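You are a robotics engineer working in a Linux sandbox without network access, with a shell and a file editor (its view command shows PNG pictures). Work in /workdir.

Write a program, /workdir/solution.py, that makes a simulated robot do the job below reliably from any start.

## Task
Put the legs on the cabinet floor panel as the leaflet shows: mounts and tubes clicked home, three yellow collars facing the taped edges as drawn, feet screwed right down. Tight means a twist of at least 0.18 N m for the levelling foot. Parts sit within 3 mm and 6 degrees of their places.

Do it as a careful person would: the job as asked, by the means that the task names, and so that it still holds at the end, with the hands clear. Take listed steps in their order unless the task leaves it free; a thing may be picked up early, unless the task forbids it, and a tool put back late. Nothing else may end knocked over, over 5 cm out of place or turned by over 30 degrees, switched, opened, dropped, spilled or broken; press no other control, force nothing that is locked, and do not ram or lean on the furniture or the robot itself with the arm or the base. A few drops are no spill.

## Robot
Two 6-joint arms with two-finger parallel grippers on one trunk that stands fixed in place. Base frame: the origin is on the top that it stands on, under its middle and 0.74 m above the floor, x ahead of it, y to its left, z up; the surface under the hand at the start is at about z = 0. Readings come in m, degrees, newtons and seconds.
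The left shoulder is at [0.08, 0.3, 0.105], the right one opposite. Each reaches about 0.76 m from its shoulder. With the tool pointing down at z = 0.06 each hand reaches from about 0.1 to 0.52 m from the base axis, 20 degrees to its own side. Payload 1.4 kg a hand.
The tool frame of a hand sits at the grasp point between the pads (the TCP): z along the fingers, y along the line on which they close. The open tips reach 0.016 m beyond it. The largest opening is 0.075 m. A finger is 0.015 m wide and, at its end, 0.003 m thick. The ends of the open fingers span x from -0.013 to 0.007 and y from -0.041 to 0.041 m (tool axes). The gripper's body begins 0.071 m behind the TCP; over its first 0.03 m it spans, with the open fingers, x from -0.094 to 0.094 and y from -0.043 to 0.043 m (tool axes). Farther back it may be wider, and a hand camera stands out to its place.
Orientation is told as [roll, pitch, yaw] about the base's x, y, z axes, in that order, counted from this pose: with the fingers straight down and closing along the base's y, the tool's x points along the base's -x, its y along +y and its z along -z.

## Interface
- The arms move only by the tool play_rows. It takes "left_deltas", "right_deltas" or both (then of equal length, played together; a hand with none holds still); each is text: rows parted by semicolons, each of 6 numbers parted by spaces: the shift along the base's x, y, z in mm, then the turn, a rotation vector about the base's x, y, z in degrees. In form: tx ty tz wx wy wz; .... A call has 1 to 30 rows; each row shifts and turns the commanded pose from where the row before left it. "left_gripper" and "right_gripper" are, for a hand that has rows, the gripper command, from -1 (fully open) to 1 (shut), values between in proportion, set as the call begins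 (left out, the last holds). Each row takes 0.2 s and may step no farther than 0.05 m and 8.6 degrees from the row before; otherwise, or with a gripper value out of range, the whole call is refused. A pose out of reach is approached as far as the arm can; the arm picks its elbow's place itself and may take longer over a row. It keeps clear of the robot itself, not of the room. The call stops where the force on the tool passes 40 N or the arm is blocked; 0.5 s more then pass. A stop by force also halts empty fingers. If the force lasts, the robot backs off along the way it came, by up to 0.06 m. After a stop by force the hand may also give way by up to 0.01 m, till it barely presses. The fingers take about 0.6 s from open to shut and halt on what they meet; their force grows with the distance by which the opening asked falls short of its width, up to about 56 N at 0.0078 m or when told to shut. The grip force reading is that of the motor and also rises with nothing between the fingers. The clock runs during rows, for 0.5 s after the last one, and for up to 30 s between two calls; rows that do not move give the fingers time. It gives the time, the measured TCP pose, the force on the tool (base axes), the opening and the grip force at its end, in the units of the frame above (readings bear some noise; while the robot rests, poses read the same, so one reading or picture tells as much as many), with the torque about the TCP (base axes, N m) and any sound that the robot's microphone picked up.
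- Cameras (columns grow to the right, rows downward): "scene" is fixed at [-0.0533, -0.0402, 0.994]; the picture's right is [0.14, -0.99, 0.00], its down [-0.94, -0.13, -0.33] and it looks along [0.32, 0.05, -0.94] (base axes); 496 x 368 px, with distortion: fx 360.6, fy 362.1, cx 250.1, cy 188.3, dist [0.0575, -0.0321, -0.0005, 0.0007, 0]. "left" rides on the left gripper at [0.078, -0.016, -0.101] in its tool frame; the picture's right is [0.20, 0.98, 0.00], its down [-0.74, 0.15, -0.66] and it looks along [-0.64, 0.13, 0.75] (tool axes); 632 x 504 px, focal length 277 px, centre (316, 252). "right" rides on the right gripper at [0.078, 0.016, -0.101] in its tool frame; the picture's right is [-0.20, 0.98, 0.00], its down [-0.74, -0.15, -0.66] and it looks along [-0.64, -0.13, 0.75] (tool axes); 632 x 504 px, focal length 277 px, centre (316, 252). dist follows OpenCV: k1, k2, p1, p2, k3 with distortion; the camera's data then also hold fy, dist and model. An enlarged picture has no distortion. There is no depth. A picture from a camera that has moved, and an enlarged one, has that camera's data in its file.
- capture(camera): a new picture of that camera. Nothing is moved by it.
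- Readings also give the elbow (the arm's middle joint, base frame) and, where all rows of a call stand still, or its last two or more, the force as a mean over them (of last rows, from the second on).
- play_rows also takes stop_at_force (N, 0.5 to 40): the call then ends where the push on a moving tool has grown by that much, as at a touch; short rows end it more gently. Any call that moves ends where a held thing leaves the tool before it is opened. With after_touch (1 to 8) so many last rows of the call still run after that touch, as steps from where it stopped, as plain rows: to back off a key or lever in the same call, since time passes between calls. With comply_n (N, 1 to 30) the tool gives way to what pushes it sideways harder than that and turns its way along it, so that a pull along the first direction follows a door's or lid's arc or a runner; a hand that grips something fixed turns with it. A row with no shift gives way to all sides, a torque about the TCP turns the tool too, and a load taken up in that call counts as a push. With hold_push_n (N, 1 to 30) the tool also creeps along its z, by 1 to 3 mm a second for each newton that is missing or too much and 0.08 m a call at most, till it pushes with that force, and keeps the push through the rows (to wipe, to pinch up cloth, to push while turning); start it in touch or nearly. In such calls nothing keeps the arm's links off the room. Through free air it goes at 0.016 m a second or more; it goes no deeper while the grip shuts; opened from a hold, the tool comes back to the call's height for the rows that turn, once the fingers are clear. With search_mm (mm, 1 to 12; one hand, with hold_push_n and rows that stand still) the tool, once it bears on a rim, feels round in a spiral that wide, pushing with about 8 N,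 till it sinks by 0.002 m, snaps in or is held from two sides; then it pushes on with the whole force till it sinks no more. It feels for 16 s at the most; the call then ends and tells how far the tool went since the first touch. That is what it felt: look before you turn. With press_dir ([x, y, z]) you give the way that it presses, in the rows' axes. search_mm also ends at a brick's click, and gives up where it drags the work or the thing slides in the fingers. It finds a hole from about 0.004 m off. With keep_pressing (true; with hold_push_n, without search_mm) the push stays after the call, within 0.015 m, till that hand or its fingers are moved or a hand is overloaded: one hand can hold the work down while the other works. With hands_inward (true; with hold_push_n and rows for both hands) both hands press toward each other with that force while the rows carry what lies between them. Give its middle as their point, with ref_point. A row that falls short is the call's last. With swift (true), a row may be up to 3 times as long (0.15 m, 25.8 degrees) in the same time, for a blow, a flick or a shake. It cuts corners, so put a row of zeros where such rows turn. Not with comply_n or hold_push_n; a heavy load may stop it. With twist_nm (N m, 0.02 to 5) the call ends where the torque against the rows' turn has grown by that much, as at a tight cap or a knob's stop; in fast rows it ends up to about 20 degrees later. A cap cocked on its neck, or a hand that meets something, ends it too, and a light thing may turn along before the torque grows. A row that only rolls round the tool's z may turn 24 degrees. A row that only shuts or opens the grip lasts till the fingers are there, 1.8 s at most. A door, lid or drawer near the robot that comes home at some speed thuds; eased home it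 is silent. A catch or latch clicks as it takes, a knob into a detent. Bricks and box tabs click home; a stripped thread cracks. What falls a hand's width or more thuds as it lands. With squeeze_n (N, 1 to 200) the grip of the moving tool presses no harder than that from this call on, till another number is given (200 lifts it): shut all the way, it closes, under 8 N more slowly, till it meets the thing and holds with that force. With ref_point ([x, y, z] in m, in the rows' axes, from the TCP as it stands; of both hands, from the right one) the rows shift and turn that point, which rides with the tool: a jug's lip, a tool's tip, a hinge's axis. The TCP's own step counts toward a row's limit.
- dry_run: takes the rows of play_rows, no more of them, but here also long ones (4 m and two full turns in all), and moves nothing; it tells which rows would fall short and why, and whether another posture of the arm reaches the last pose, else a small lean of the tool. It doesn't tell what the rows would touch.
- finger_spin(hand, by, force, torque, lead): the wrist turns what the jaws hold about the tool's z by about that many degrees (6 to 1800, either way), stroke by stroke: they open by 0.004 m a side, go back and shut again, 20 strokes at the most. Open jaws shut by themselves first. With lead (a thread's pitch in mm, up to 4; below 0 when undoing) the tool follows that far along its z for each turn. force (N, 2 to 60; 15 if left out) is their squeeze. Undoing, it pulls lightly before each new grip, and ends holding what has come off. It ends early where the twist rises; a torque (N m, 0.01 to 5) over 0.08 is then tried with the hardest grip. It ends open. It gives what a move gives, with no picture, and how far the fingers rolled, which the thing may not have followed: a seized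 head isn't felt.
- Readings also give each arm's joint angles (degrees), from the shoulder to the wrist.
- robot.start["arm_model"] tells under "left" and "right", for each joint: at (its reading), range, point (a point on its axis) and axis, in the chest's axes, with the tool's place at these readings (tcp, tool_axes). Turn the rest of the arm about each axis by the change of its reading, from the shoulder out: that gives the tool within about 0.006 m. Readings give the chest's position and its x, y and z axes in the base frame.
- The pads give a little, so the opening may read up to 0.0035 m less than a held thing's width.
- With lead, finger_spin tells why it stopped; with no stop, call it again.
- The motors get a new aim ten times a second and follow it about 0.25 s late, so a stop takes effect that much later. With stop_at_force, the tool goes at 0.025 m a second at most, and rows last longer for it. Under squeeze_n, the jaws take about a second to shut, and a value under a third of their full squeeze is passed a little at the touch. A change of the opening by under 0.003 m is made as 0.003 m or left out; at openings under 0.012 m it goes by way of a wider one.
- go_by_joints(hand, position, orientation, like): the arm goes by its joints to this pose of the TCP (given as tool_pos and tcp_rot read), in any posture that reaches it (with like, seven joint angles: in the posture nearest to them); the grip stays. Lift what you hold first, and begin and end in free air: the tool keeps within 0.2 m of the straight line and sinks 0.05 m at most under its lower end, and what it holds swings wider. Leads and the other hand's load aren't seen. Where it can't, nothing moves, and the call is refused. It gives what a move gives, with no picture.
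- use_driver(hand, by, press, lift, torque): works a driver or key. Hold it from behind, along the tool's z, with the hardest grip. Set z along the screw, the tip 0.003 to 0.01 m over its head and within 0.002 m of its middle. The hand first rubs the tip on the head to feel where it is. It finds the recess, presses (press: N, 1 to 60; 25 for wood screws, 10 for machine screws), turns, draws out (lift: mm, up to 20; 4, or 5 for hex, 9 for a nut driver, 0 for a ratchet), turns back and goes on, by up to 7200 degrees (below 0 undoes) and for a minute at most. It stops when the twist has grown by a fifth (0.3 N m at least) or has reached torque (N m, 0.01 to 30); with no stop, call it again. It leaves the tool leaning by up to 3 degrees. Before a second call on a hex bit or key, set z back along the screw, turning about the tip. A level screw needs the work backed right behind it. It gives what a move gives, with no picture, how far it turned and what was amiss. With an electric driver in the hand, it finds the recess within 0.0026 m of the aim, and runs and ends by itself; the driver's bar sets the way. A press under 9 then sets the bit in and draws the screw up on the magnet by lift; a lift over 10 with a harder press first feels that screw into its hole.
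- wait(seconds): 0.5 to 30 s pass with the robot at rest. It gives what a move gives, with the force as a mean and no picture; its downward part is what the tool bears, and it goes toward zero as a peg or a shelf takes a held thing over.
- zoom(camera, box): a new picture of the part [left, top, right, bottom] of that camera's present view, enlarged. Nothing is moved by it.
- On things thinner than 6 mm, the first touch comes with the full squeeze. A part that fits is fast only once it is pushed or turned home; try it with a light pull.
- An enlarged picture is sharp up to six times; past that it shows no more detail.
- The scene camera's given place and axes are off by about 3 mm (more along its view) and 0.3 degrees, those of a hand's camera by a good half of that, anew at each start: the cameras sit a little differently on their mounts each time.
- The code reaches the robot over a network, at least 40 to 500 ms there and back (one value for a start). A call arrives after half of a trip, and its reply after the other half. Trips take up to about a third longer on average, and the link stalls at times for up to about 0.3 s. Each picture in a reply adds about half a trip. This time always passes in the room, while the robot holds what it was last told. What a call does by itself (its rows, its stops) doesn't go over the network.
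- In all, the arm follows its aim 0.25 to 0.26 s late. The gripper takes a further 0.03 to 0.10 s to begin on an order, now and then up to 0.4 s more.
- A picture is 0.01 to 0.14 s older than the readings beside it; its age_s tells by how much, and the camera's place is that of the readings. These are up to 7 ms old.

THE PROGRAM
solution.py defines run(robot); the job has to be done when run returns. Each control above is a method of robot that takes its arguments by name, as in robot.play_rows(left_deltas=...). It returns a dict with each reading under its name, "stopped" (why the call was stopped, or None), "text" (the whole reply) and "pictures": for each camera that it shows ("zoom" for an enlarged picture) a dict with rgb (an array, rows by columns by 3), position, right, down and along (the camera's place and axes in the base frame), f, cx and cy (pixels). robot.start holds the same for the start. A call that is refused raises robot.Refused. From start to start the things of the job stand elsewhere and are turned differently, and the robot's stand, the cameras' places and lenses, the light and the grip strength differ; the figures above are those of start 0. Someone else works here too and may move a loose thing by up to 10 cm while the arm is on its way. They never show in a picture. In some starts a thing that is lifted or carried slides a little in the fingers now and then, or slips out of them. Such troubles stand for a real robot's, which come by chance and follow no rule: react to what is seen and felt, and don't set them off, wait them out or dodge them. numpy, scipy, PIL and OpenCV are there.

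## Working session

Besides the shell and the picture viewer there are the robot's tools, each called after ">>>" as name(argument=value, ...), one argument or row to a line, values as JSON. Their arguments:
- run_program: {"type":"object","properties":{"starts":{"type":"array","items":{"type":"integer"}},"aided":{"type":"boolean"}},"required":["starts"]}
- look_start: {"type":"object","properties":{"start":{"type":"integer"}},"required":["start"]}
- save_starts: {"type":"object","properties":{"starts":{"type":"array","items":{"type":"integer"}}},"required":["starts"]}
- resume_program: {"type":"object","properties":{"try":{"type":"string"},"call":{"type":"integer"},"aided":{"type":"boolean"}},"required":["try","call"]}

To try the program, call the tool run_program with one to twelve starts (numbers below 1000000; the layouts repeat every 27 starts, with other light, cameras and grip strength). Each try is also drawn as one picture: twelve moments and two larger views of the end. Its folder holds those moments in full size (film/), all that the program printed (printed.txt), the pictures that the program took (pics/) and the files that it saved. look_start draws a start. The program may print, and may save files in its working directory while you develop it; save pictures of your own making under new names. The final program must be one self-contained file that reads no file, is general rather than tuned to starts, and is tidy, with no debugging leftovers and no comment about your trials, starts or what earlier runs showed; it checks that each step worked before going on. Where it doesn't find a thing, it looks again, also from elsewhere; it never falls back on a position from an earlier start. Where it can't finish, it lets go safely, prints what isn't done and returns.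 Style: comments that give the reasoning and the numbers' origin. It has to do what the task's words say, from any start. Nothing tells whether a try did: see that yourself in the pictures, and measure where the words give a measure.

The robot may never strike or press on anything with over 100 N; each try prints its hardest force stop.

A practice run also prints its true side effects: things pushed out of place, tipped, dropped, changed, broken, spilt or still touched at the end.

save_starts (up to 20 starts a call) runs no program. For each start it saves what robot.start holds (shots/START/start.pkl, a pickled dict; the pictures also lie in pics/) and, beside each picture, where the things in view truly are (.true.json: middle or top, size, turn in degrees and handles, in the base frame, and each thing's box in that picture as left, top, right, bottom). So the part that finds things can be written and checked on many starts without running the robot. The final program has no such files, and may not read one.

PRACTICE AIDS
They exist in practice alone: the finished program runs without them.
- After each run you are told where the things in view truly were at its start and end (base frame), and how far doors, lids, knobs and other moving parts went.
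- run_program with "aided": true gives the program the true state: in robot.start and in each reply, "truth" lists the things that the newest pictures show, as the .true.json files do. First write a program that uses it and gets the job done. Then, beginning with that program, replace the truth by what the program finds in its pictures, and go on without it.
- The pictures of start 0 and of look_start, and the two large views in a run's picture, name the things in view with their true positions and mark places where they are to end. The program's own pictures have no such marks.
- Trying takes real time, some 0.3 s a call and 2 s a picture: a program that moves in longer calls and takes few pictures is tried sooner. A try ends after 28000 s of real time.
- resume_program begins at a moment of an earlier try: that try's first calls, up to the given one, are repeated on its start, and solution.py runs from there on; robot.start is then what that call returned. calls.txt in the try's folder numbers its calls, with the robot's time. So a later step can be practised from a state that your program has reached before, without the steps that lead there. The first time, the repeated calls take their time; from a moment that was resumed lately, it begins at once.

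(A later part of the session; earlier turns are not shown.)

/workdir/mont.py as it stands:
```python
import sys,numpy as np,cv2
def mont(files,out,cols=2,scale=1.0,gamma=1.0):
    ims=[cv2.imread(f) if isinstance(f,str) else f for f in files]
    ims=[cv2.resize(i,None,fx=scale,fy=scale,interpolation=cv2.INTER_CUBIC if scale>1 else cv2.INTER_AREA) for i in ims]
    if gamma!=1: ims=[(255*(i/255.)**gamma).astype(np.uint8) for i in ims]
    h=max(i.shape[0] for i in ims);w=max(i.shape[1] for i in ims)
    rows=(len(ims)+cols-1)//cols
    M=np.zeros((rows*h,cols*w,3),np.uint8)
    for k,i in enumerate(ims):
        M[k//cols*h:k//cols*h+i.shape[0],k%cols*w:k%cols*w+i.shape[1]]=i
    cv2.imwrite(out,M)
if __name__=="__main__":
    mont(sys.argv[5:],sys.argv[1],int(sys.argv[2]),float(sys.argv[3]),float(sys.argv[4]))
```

View /workdir/v/a.png

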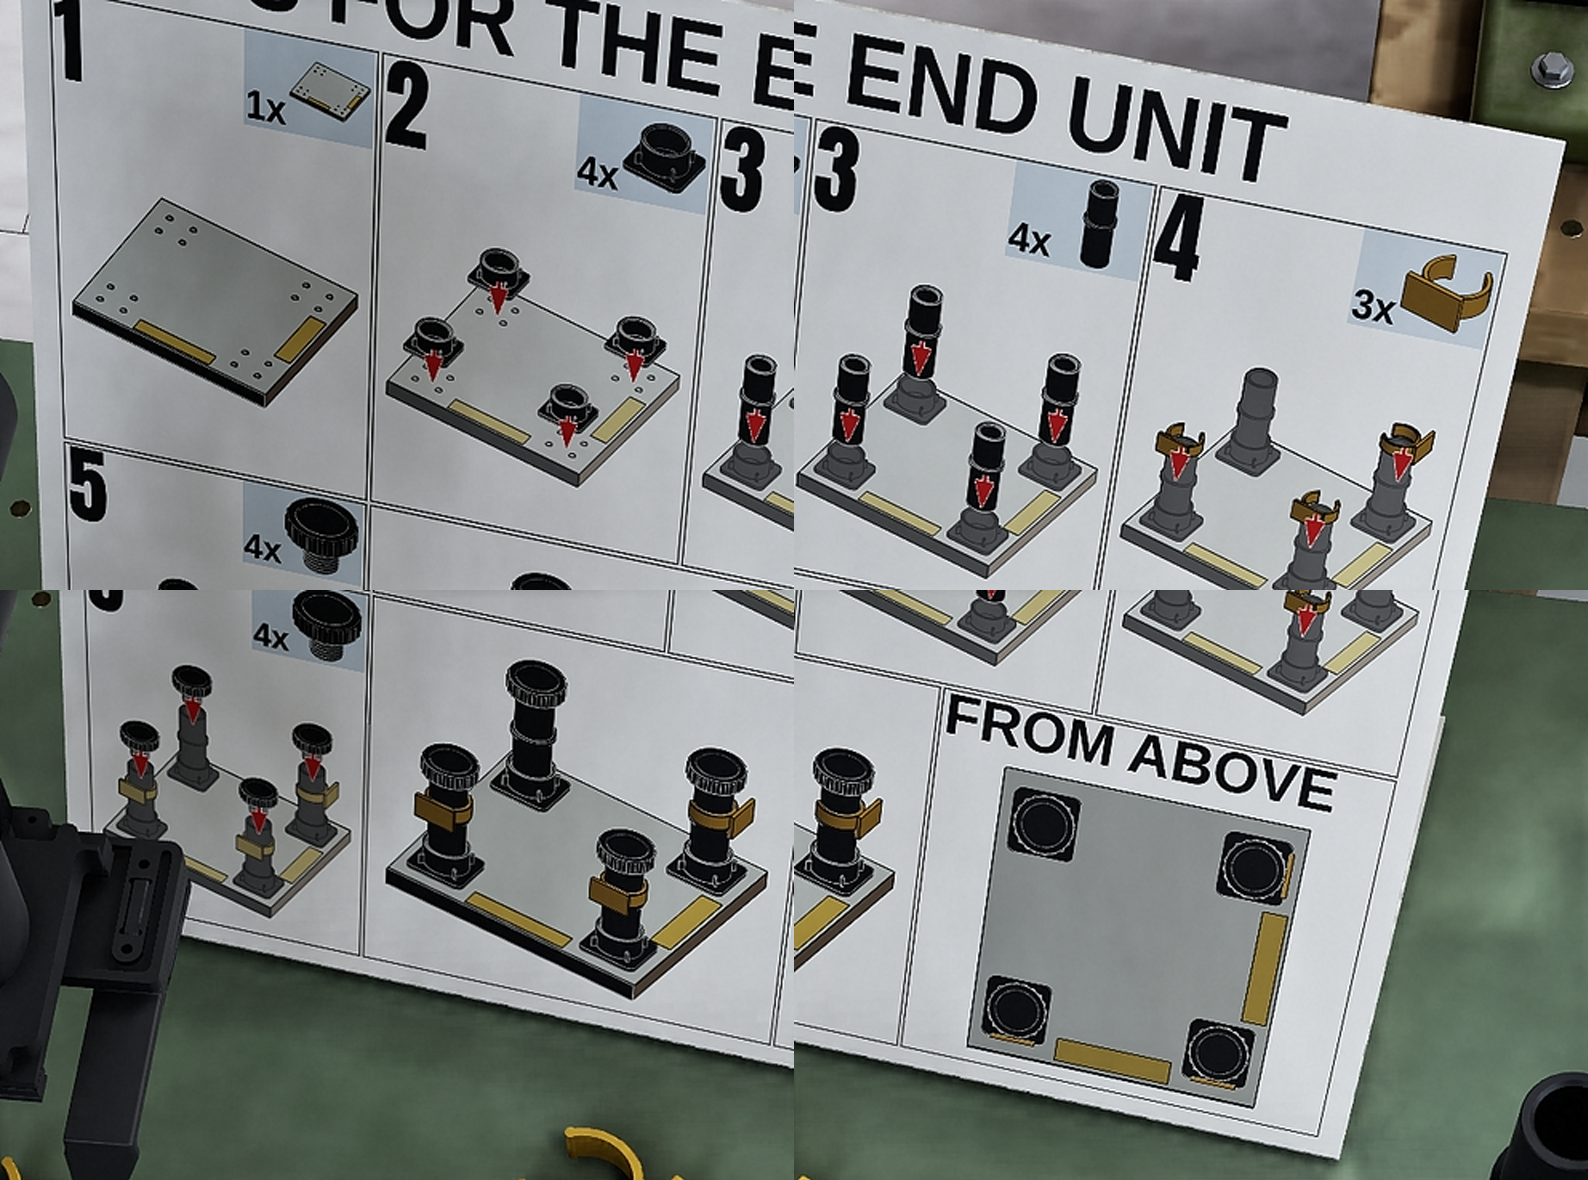

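View /workdir/v/b.png

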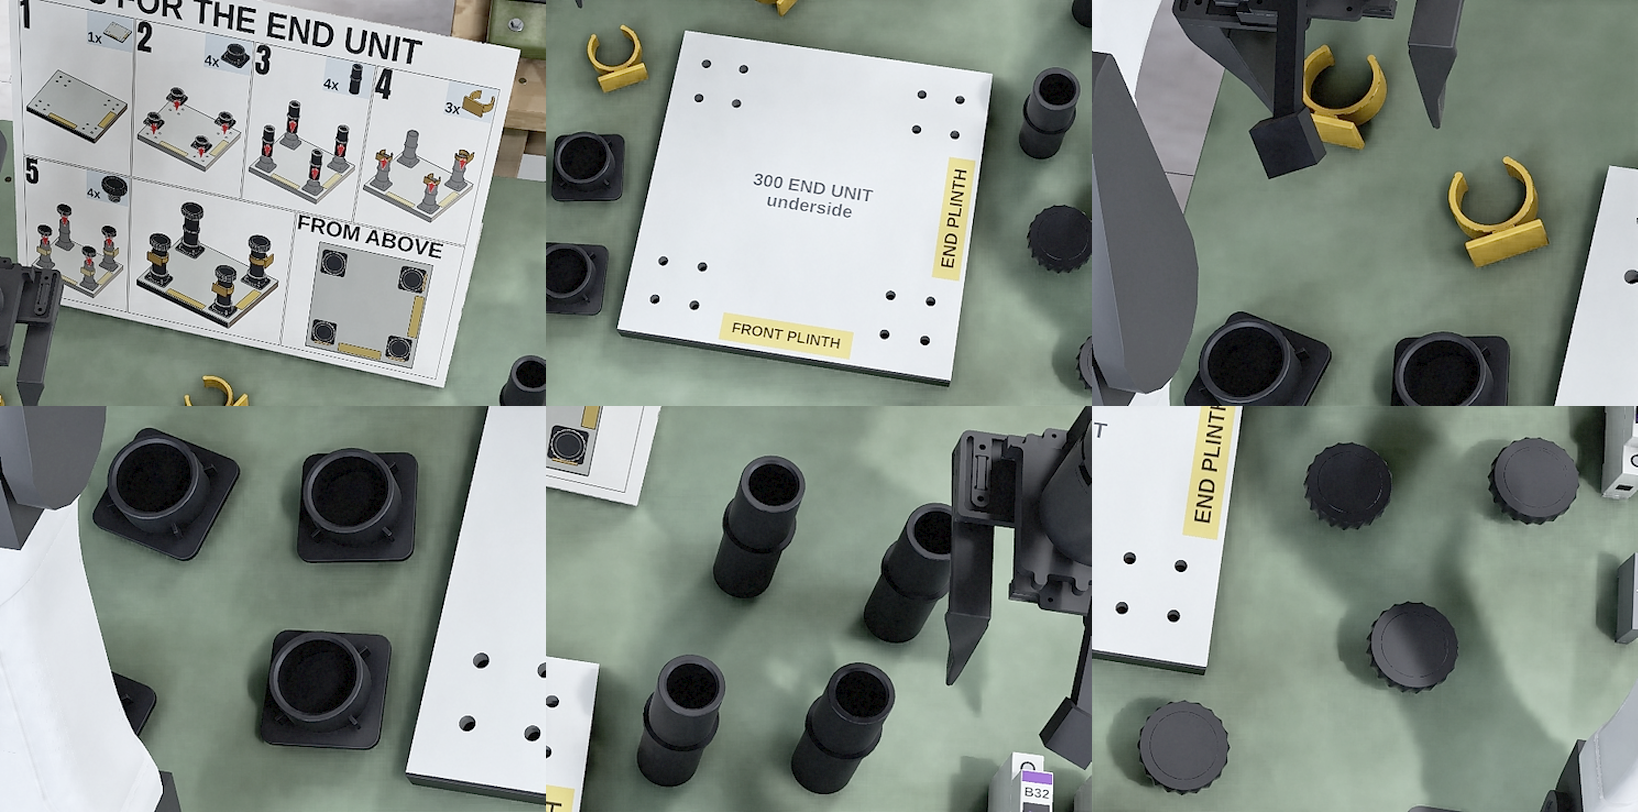

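```bash
cd /workdir; python3 - <<'EOF'
import pickle,json,numpy as np,cv2
from mont import mont
ims=[]
for s in range(20):
    d=pickle.load(open(f'shots/{s}/start.pkl','rb'))
    p=d['pictures']['scene']
    ims.append(p['rgb'][:,:,::-1].copy())
    T=json.load(open(f'shots/{s}/pics/000_scene.true.json'))['things']
    print(s,np.round(p['position'],3),np.round(p['along'],2),round(p['f']),p['rgb'].shape,d['left_tool_pos'],d['right_tool_pos'],d['chest position'])
    for n in ['cabinet floor panel','leg mount','leg tube','plinth collar','levelling foot']:
        print('   ',n[:10],[(t['centre'][0],t['centre'][1],int(t['yaw'])) for t in T if t['name']==n], [t['size'] for t in T if t['name']==n][0]) if s<8 or n[0]=='c' else None
    print('   ',set(t['name'] for t in T)-set(['cabinet floor panel','leg mount','leg tube','plinth collar','levelling foot']),len(T))
mont(ims[:12],'v/a.png',4,0.9)
mont(ims[12:],'v/b.png',4,0.9)
EOF
```

```text
0 [-0.053 -0.04   0.994] [ 0.32  0.05 -0.94] 361 (368, 496, 3) [0.3977, 0.2962, 0.1124] [0.3983, -0.2964, 0.1193] [-0.0001, 0.0001, 0.105]
    cabinet fl [(0.29, 0.059, -91)] [0.264, 0.266, 0.018]
    leg mount [(0.197, 0.241, -85), (0.163, 0.356, -104), (0.292, 0.246, -81), (0.286, 0.344, -104)] [0.058, 0.058, 0.035]
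    leg tube [(0.374, -0.122, -87), (0.382, -0.211, -77), (0.502, -0.155, -104), (0.485, -0.247, -69)] [0.042, 0.042, 0.104]
    plinth col [(0.395, 0.244, -62), (0.449, 0.342, -95), (0.487, 0.123, -31)] [0.042, 0.048, 0.024]
    levelling  [(0.104, -0.063, -75), (0.182, -0.191, -87), (0.278, -0.144, -61), (0.297, -0.257, -83)] [0.054, 0.054, 0.041]
    set() 16
1 [0.091 0.268 1.05 ] [ 0.14 -0.19 -0.97] 374 (368, 496, 3) [0.3991, 0.2968, 0.1114] [0.3985, -0.296, 0.1183] [-0.0001, 0.0, 0.1051]
    cabinet fl [(0.345, 0.148, -87)] [0.264, 0.266, 0.018]
    leg mount [(0.157, 0.302, -100), (0.151, 0.44, -114), (0.271, 0.346, -59), (0.248, 0.456, -83)] [0.058, 0.058, 0.035]
    leg tube [(0.388, -0.037, -99), (0.389, -0.166, -85), (0.451, -0.032, -96), (0.591, -0.072, -56)] [0.042, 0.042, 0.104]
    plinth col [(0.406, 0.336, -71), (0.404, 0.423, -111), (0.478, 0.378, -4)] [0.042, 0.048, 0.024]
    levelling  [(0.144, 0.007, -105), (0.123, -0.114, -95), (0.299, -0.044, -104), (0.213, -0.079, -60)] [0.054, 0.054, 0.041]
    set() 16
2 [-0.084  0.404  1.395] [ 0.26 -0.19 -0.95] 493 (368, 496, 3) [0.3976, 0.2963, 0.1048] [0.3994, -0.2963, 0.1164] [0.0, 0.0001, 0.1049]
    cabinet fl [(0.313, 0.137, -85)] [0.264, 0.266, 0.018]
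    leg mount [(0.183, 0.347, -62), (0.167, 0.442, -120), (0.293, 0.349, -93), (0.305, 0.437, -73)] [0.058, 0.058, 0.035]
    leg tube [(0.378, -0.046, -93), (0.381, -0.109, -101), (0.471, -0.049, -119), (0.549, -0.047, -52)] [0.042, 0.042, 0.104]
    plinth col [(0.38, 0.326, -85), (0.446, 0.436, -106), (0.469, 0.329, 12)] [0.042, 0.048, 0.024]
    levelling  [(0.189, -0.058, -99), (0.089, -0.098, -60), (0.289, -0.061, -89), (0.25, -0.162, -111)] [0.054, 0.054, 0.041]
    set() 16
3 [ 0.079 -0.038  1.038] [ 0.18  0.02 -0.98] 369 (368, 496, 3) [0.3933, 0.2962, 0.1198] [0.3986, -0.296, 0.1246] [0.0, -0.0, 0.105]
    cabinet fl [(0.35, 0.036, -88)] [0.264, 0.266, 0.018]
    leg mount [(0.123, 0.195, -97), (0.21, 0.281, -106), (0.311, 0.243, -82), (0.319, 0.326, -83)] [0.058, 0.058, 0.035]
    leg tube [(0.383, -0.159, -81), (0.393, -0.256, -94), (0.469, -0.145, -106), (0.497, -0.229, -75)] [0.042, 0.042, 0.104]
    plinth col [(0.412, 0.243, -76), (0.437, 0.351, -120), (0.492, 0.231, 3)] [0.042, 0.048, 0.024]
    levelling  [(0.122, -0.12, -70), (0.206, -0.229, -105), (0.306, -0.164, -90), (0.305, -0.257, -87)] [0.054, 0.054, 0.041]
    set() 16
4 [ 0.13  -0.121  1.056] [ 0.11  0.09 -0.99] 287 (368, 496, 3) [0.3981, 0.2967, 0.1237] [0.3996, -0.2971, 0.1222] [0.0, 0.0, 0.105]
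    cabinet fl [(0.358, 0.057, -92)] [0.264, 0.266, 0.018]
    leg mount [(0.148, 0.173, -97), (0.182, 0.263, -110), (0.291, 0.253, -82), (0.25, 0.353, -80)] [0.058, 0.058, 0.035]
    leg tube [(0.374, -0.155, -99), (0.387, -0.243, -75), (0.47, -0.137, -124), (0.519, -0.218, -112)] [0.042, 0.042, 0.104]
    plinth col [(0.398, 0.238, -86), (0.368, 0.332, -118), (0.469, 0.322, -10)] [0.042, 0.048, 0.024]
    levelling  [(0.209, -0.153, -118), (0.115, -0.162, -56), (0.295, -0.133, -80), (0.25, -0.244, -94)] [0.054, 0.054, 0.041]
    set() 16
5 [0.114 0.343 1.048] [ 0.11 -0.27 -0.96] 382 (368, 496, 3) [0.3986, 0.2961, 0.118] [0.3963, -0.2961, 0.1266] [0.0001, 0.0001, 0.105]
    cabinet fl [(0.328, 0.134, -87)] [0.264, 0.266, 0.018]
    leg mount [(0.179, 0.347, -104), (0.229, 0.444, -99), (0.287, 0.355, -100), (0.321, 0.448, -88)] [0.058, 0.058, 0.035]
    leg tube [(0.389, -0.049, -94), (0.389, -0.128, -87), (0.459, -0.062, -90), (0.454, -0.126, -102)] [0.042, 0.042, 0.104]
    plinth col [(0.396, 0.338, -83), (0.404, 0.451, -116), (0.486, 0.338, -31)] [0.042, 0.048, 0.024]
    levelling  [(0.13, -0.02, -111), (0.209, -0.168, -94), (0.291, -0.055, -86), (0.288, -0.137, -83)] [0.054, 0.054, 0.041]
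    set() 16
6 [ 0.13  -0.012  1.073] [ 0.14  0.   -0.99] 410 (368, 496, 3) [0.3976, 0.2967, 0.1122] [0.3983, -0.2968, 0.1197] [0.0, -0.0, 0.1049]
    cabinet fl [(0.304, 0.038, -94)] [0.264, 0.266, 0.018]
    leg mount [(0.156, 0.236, -93), (0.163, 0.331, -94), (0.282, 0.242, -112), (0.248, 0.328, -88)] [0.058, 0.058, 0.035]
    leg tube [(0.397, -0.156, -86), (0.392, -0.234, -85), (0.492, -0.144, -92), (0.499, -0.221, -84)] [0.042, 0.042, 0.104]
    plinth col [(0.421, 0.222, -88), (0.352, 0.355, -91), (0.484, 0.212, 1)] [0.042, 0.048, 0.024]
    levelling  [(0.189, -0.153, -82), (0.229, -0.271, -101), (0.298, -0.153, -92), (0.316, -0.255, -61)] [0.054, 0.054, 0.041]
    set() 16
7 [-0.133  0.035  1.045] [ 0.41  0.04 -0.91] 493 (368, 496, 3) [0.3974, 0.2962, 0.1046] [0.3997, -0.2964, 0.1162] [0.0, -0.0001, 0.105]
    cabinet fl [(0.292, 0.152, -88)] [0.264, 0.266, 0.018]
    leg mount [(0.202, 0.34, -72), (0.177, 0.439, -94), (0.3, 0.335, -95), (0.277, 0.449, -87)] [0.058, 0.058, 0.035]
    leg tube [(0.476, 0.053, -86), (0.396, -0.117, -86), (0.474, -0.032, -71), (0.485, -0.147, -101)] [0.042, 0.042, 0.104]
    plinth col [(0.374, 0.333, -89), (0.458, 0.426, -86), (0.499, 0.355, 23)] [0.042, 0.048, 0.024]
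    levelling  [(0.104, 0.009, -88), (0.106, -0.088, -67), (0.252, -0.048, -98), (0.307, -0.155, -95)] [0.054, 0.054, 0.041]
    set() 16
8 [-0.031 -0.133  0.984] [ 0.33  0.16 -0.93] 365 (368, 496, 3) [0.3989, 0.2957, 0.1185] [0.3995, -0.2958, 0.1326] [-0.0001, -0.0, 0.1051]
    cabinet fl [(0.327, 0.034, -89)] [0.264, 0.266, 0.018]
    set() 16
9 [ 0.004 -0.15   1.015] [ 0.25  0.12 -0.96] 305 (368, 496, 3) [0.398, 0.2963, 0.116] [0.3945, -0.296, 0.123] [-0.0001, -0.0001, 0.1049]
    cabinet fl [(0.365, 0.04, -85)] [0.264, 0.266, 0.018]
    set() 16
10 [-0.078 -0.001  0.983] [ 0.37  0.01 -0.93] 407 (368, 496, 3) [0.4003, 0.2962, 0.1096] [0.3988, -0.2964, 0.1195] [-0.0002, -0.0001, 0.1048]
    cabinet fl [(0.336, 0.05, -95)] [0.264, 0.266, 0.018]
    set() 16
11 [-0.142 -0.44   0.862] [ 0.39  0.51 -0.76] 493 (368, 496, 3) [0.3984, 0.2967, 0.1115] [0.3985, -0.2962, 0.1179] [-0.0001, 0.0, 0.105]
    cabinet fl [(0.288, 0.131, -90)] [0.264, 0.266, 0.018]
    set() 16
12 [-0.338 -0.534  1.122] [ 0.45  0.45 -0.77] 493 (368, 496, 3) [0.3984, 0.2961, 0.112] [0.3984, -0.2962, 0.1189] [0.0, -0.0001, 0.1047]
    cabinet fl [(0.302, 0.138, -92)] [0.264, 0.266, 0.018]
    set() 16
13 [ 0.019 -0.068  1.367] [ 0.22  0.05 -0.97] 471 (368, 496, 3) [0.3994, 0.2967, 0.1012] [0.4, -0.2958, 0.1217] [0.0, 0.0002, 0.1049]
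    cabinet fl [(0.282, 0.062, -90)] [0.264, 0.266, 0.018]
    set() 16
14 [-0.004 -0.137  0.987] [ 0.29  0.13 -0.95] 323 (368, 496, 3) [0.399, 0.2961, 0.1106] [0.3965, -0.297, 0.1258] [0.0002, 0.0, 0.1049]
    cabinet fl [(0.356, 0.054, -93)] [0.264, 0.266, 0.018]
    set() 16
15 [ 0.122 -0.198  1.025] [ 0.15  0.22 -0.96] 346 (368, 496, 3) [0.3951, 0.2976, 0.1125] [0.3985, -0.2961, 0.1185] [0.0001, -0.0002, 0.1049]
    cabinet fl [(0.336, 0.147, -86)] [0.264, 0.266, 0.018]
    set() 16
16 [ 0.13  -0.067  1.042] [ 0.14  0.07 -0.99] 307 (368, 496, 3) [0.3977, 0.2967, 0.1123] [0.3987, -0.2961, 0.119] [0.0, -0.0, 0.105]
    cabinet fl [(0.273, 0.045, -95)] [0.264, 0.266, 0.018]
    set() 16
17 [ 0.02  -0.193  0.992] [ 0.3   0.19 -0.93] 354 (368, 496, 3) [0.398, 0.2962, 0.1122] [0.3986, -0.2964, 0.1188] [0.0001, -0.0, 0.1049]
    cabinet fl [(0.355, 0.054, -90)] [0.264, 0.266, 0.018]
    set() 16
18 [-0.012 -0.006  1.02 ] [ 0.31 -0.03 -0.95] 430 (368, 496, 3) [0.3981, 0.2964, 0.1128] [0.3981, -0.2961, 0.1198] [0.0001, 0.0001, 0.105]
    cabinet fl [(0.307, 0.043, -97)] [0.264, 0.266, 0.018]
    set() 16
19 [ 0.007 -0.084  1.046] [ 0.23  0.06 -0.97] 306 (368, 496, 3) [0.399, 0.2964, 0.1057] [0.4, -0.2963, 0.1207] [-0.0001, 0.0001, 0.105]
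    cabinet fl [(0.3, 0.049, -87)] [0.264, 0.266, 0.018]
    set() 16
```

View /workdir/v/a.png

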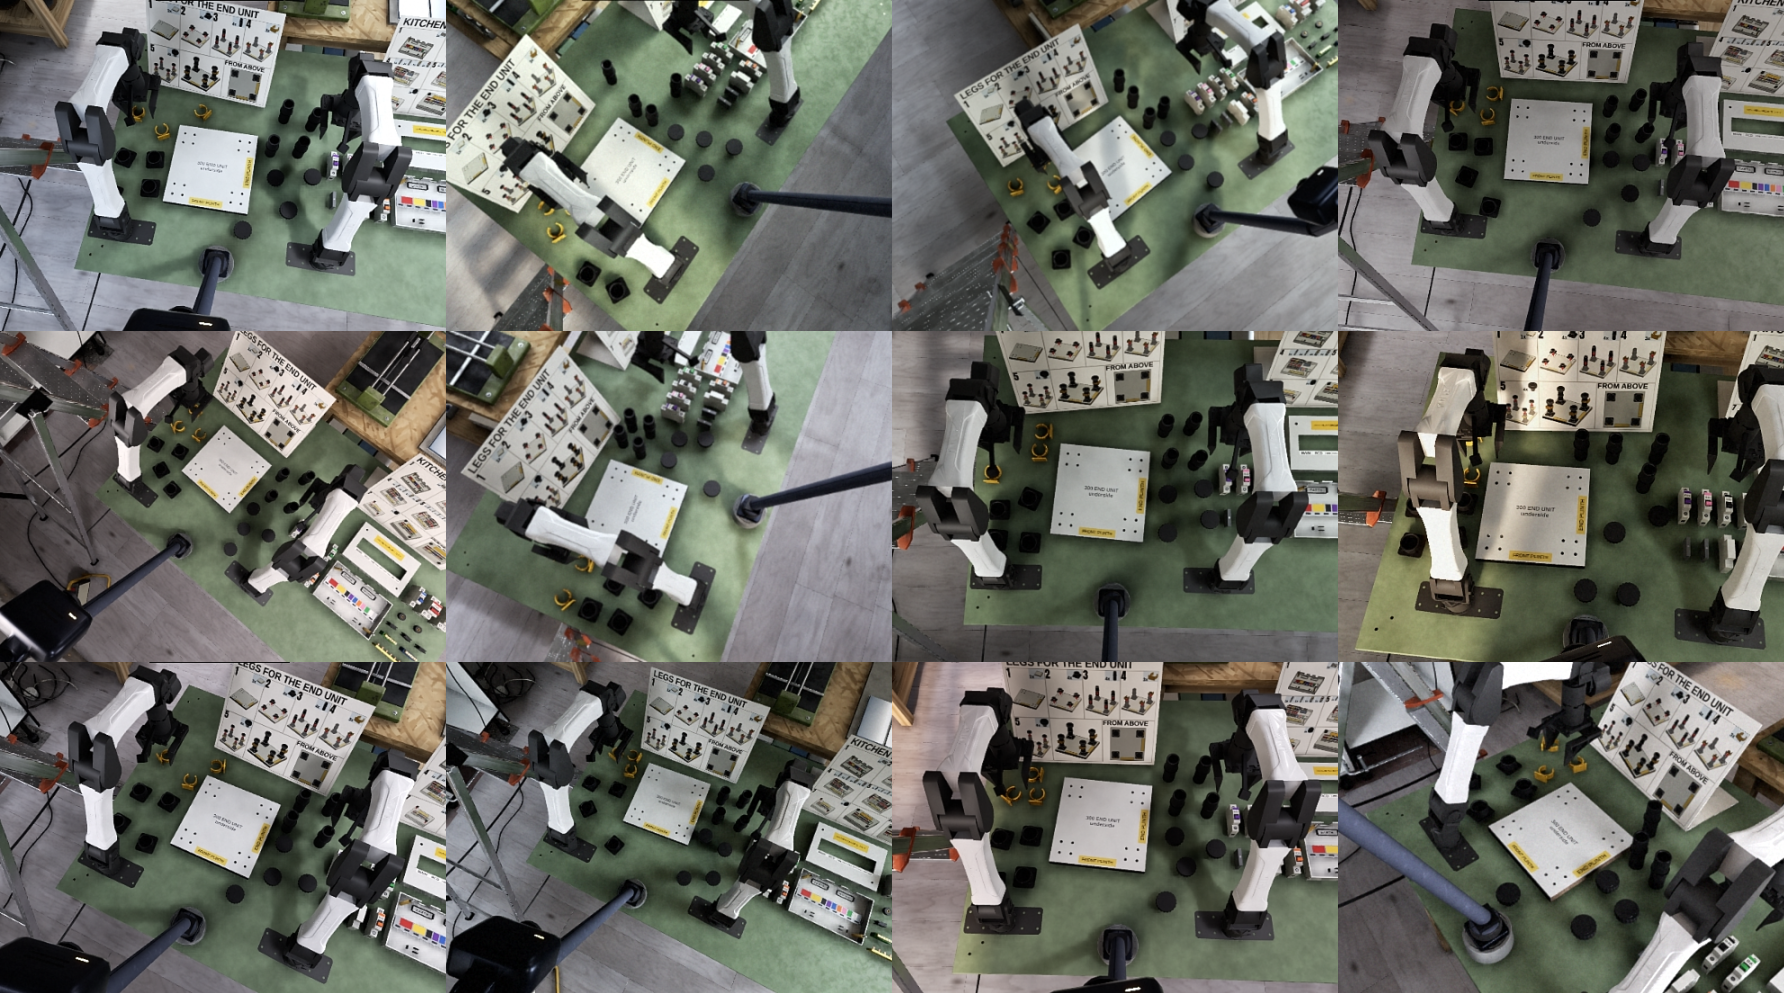

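View /workdir/v/b.png

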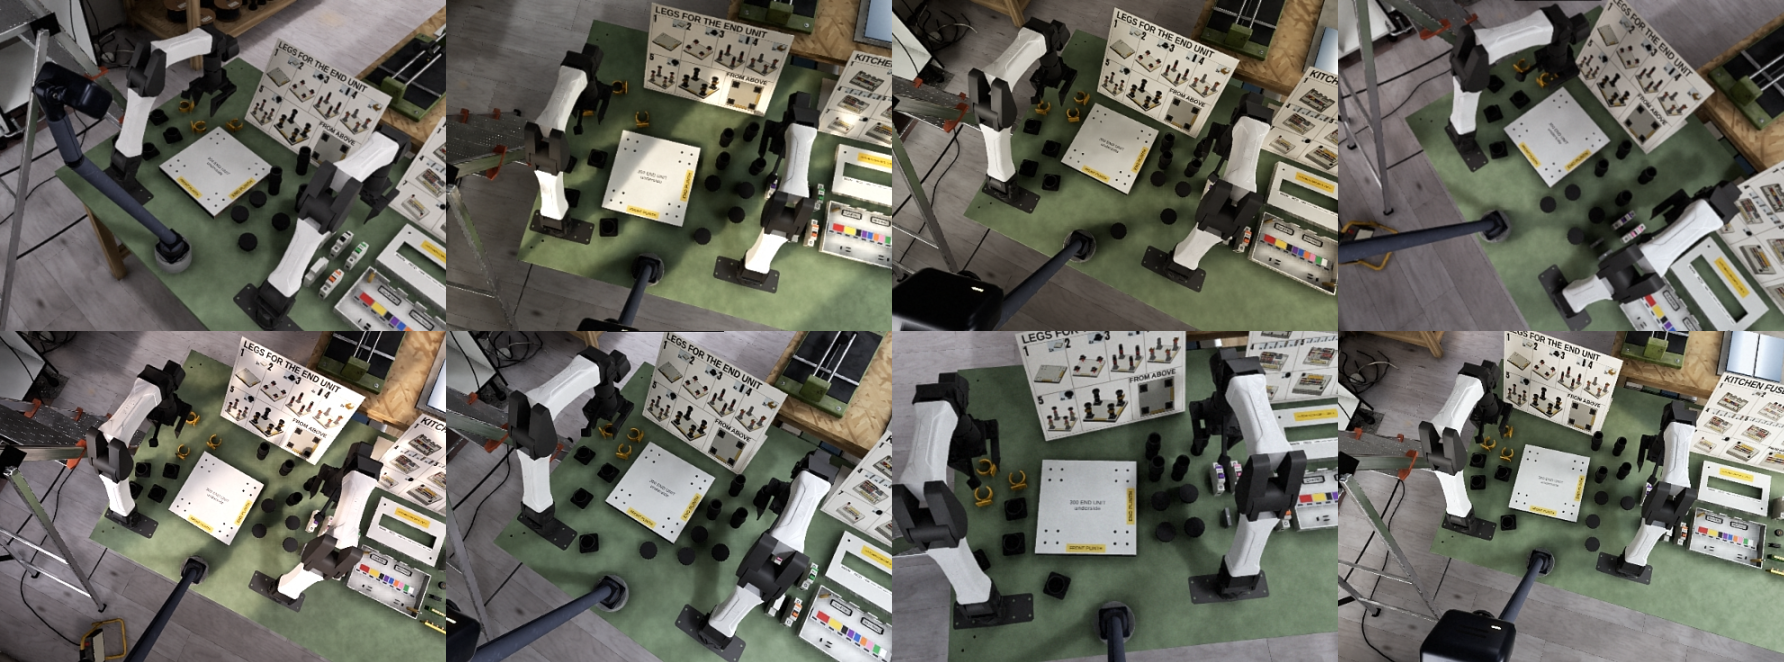

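```bash
cd /workdir; cat > solution.py <<'EOF'
import numpy as np, time, pickle
def run(robot):
    print([m for m in dir(robot) if not m.startswith('_')])
    def show(r,h='left'):
        print(round(r['time'],2),r[h+'_tool_pos'],r[h+'_tcp_rot'],r[h+'_contact_force'],r[h+'_joint angles'],r['stopped'],list(r['pictures'].keys()))
    t=time.time()
    r=robot.play_rows(left_deltas="0 0 20 0 0 0;0 0 20 0 0 0;0 0 20 0 0 0")
    print(time.time()-t); print(r['text']); print(r.keys()); show(r)
    for k in range(2):
        t=time.time(); r=robot.play_rows(left_deltas="0 0 0 0 0 0"); show(r); print(time.time()-t)
    r=robot.play_rows(left_deltas=";".join(["-20 -30 0 0 0 0"]*6)); show(r)
    r=robot.wait(seconds=1); show(r); print(r['text'])
    for d in ["1 0 0 0 0 0"]*6+["-1 0 0 0 0 0"]*6+["0 1 0 0 0 0"]*6+["0 -1 0 0 0 0"]*6+["0 0 1 0 0 0"]*6+["0 0 -1 0 0 0"]*6+["0 0 0 0 0 1"]*4+["0 0 0 0 1 0"]*4+["0 0 0 1 0 0"]*4:
        t=time.time(); r=robot.play_rows(left_deltas=d); print(d,round(time.time()-t,2),end=' | '); show(r)
    t=time.time(); r=robot.capture(camera='left'); print(time.time()-t, r.keys(), r['text'])
    r=robot.dry_run(left_deltas="300 -300 0 0 0 0"); print(r)
    r=robot.dry_run(left_deltas="0 0 0 0 0 170"); print(r)
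    r=robot.dry_run(left_deltas="0 0 10 0 0 0"); print(r)
EOF
```

```text
(no output)
```

>>> run_program(
  starts=[0],
)

```text
start 0: the program ran to its end; ended at 44 s after 57 calls; force stops 0; side effects: none; picture: runs/003_start0/film.png
truly, at the start (base frame, m): cabinet floor panel middle [0.29, 0.059, 0.009], turned -91.0 degrees; plinth collar middle [0.395, 0.244, 0.012], turned -62.0 degrees; plinth collar middle [0.449, 0.342, 0.012], turned -95.0 degrees; plinth collar middle [0.487, 0.123, 0.012], turned -31.0 degrees; leg mount middle [0.197, 0.241, 0.018], turned -85.0 degrees; leg tube middle [0.374, -0.122, 0.052], turned -87.0 degrees; levelling foot middle [0.104, -0.063, 0.021], turned -75.0 degrees; leg mount middle [0.163, 0.356, 0.018], turned -104.0 degrees; leg tube middle [0.382, -0.211, 0.052], turned -77.0 degrees; levelling foot middle [0.182, -0.191, 0.021], turned -87.0 degrees; leg mount middle [0.292, 0.246, 0.018], turned -81.0 degrees; leg tube middle [0.502, -0.155, 0.052], turned -104.0 degrees; levelling foot middle [0.278, -0.144, 0.021], turned -61.0 degrees; leg mount middle [0.286, 0.344, 0.018], turned -104.0 degrees; leg tube middle [0.485, -0.247, 0.052], turned -69.0 degrees; levelling foot middle [0.297, -0.257, 0.021], turned -83.0 degrees
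truly, at the end (base frame, m): cabinet floor panel middle [0.29, 0.059, 0.009], turned -91.0 degrees; plinth collar middle [0.395, 0.244, 0.012], turned -62.0 degrees; plinth collar middle [0.487, 0.123, 0.012], turned -31.0 degrees; leg mount middle [0.197, 0.241, 0.018], turned -85.0 degrees; leg tube middle [0.374, -0.122, 0.052], turned -87.0 degrees; levelling foot middle [0.104, -0.063, 0.021], turned -75.0 degrees; leg mount middle [0.163, 0.356, 0.018], turned -104.0 degrees; leg tube middle [0.382, -0.211, 0.052], turned -77.0 degrees; levelling foot middle [0.182, -0.191, 0.021], turned -87.0 degrees; leg mount middle [0.292, 0.246, 0.018], turned -81.0 degrees; leg tube middle [0.502, -0.155, 0.052], turned -104.0 degrees; levelling foot middle [0.278, -0.144, 0.021], turned -61.0 degrees; leg mount middle [0.286, 0.344, 0.018], turned -104.0 degrees; leg tube middle [0.485, -0.247, 0.052], turned -69.0 degrees; levelling foot middle [0.297, -0.257, 0.021], turned -83.0 degrees; purple oven breaker middle [0.345, -0.316, 0.037], turned -90.0 degrees
8.1, 81.9, 89.2, 38.1] None []
0 0 0 0 1 0 0.34 | 38.2 [0.2771, 0.1159, 0.1464] [-0.3, 1.5, 3.7] [-1.9, 0.1, -1.1] [34.1, 11.0, 0.0, 87.8, 82.1, 88.8, 37.8] None []
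0 0 0 0 1 0 0.36 | 39.0 [0.2772, 0.1165, 0.1474] [-0.3, 2.4, 3.8] [-0.9, 0.6, -0.9] [33.8, 11.6, 0.0, 87.1, 83.0, 88.3, 37.6] None []
0 0 0 0 1 0 0.51 | 39.8 [0.2778, 0.1177, 0.1472] [-0.4, 3.3, 4.0] [-2.2, 1.0, -1.9] [33.2, 12.2, 0.0, 86.7, 83.6, 87.7, 37.1] None []
0 0 0 0 1 0 0.34 | 40.6 [0.2775, 0.1175, 0.1467] [0.1, 4.4, 4.1] [-0.9, -0.2, -1.0] [33.1, 13.2, 0.0, 85.8, 84.6, 87.4, 37.1] None []
0 0 0 1 0 0 0.33 | 41.4 [0.2775, 0.1168, 0.1472] [0.6, 4.4, 3.9] [0.0, 1.7, -1.2] [33.4, 13.7, 0.0, 85.0, 85.2, 87.8, 37.2] None []
0 0 0 1 0 0 0.35 | 42.2 [0.2773, 0.1173, 0.1477] [1.6, 4.5, 4.0] [-5.0, 2.8, -3.3] [33.7, 14.2, 0.0, 84.4, 86.0, 88.5, 37.6] None []
0 0 0 1 0 0 0.42 | 43.2 [0.2771, 0.1166, 0.1477] [2.5, 4.7, 4.0] [-0.9, 0.7, -0.8] [34.2, 14.9, 0.0, 83.5, 86.8, 89.1, 38.0] None []
0 0 0 1 0 0 0.38 | 44.0 [0.2768, 0.1166, 0.148] [3.5, 4.7, 4.0] [-2.7, 3.3, -2.4] [34.6, 15.5, 0.0, 82.8, 87.6, 89.8, 38.4] None []
0.6120095252990723 dict_keys(['stopped', 'text', 'taken', 'pictures']) taken
{'stopped': None, 'text': 'left hand would fall short: row 1 (row 1: joint 4 at its end (1 is at the shoulder); short by 0.413 m and 0.0 degrees; no clear posture reaches the last pose from here)', 'left hand would fall short': 'row 1 (row 1: joint 4 at its end (1 is at the shoulder); short by 0.413 m and 0.0 degrees; no clear posture reaches the last pose from here)', 'pictures': {}}
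{'stopped': None, 'text': 'left hand would fall short: row 1 (row 1: joint 6 at its end (1 is at the shoulder); short by 0.001 m and 85.0 degrees; no clear posture reaches the last pose from here)', 'left hand would fall short': 'row 1 (row 1: joint 6 at its end (1 is at the shoulder); short by 0.001 m and 85.0 degrees; no clear posture reaches the last pose from here)', 'pictures': {}}
{'stopped': None, 'text': 'left hand would fall short: row 1 (row 1: joint 4 at its end (1 is at the shoulder); short by 0.009 m and 0.0 degrees; no clear posture reaches the last pose from here; it does with the tool turned by [-15.0, -1.0, 1.0] degrees about the base axes)', 'left hand would fall short': 'row 1 (row 1: joint 4 at its end (1 is at the shoulder); short by 0.009 m and 0.0 degrees; no clear posture reaches the last pose from here; it does with the tool turned by [-15.0, -1.0, 1.0] degrees about the base axes)', 'pictures': {}}
```

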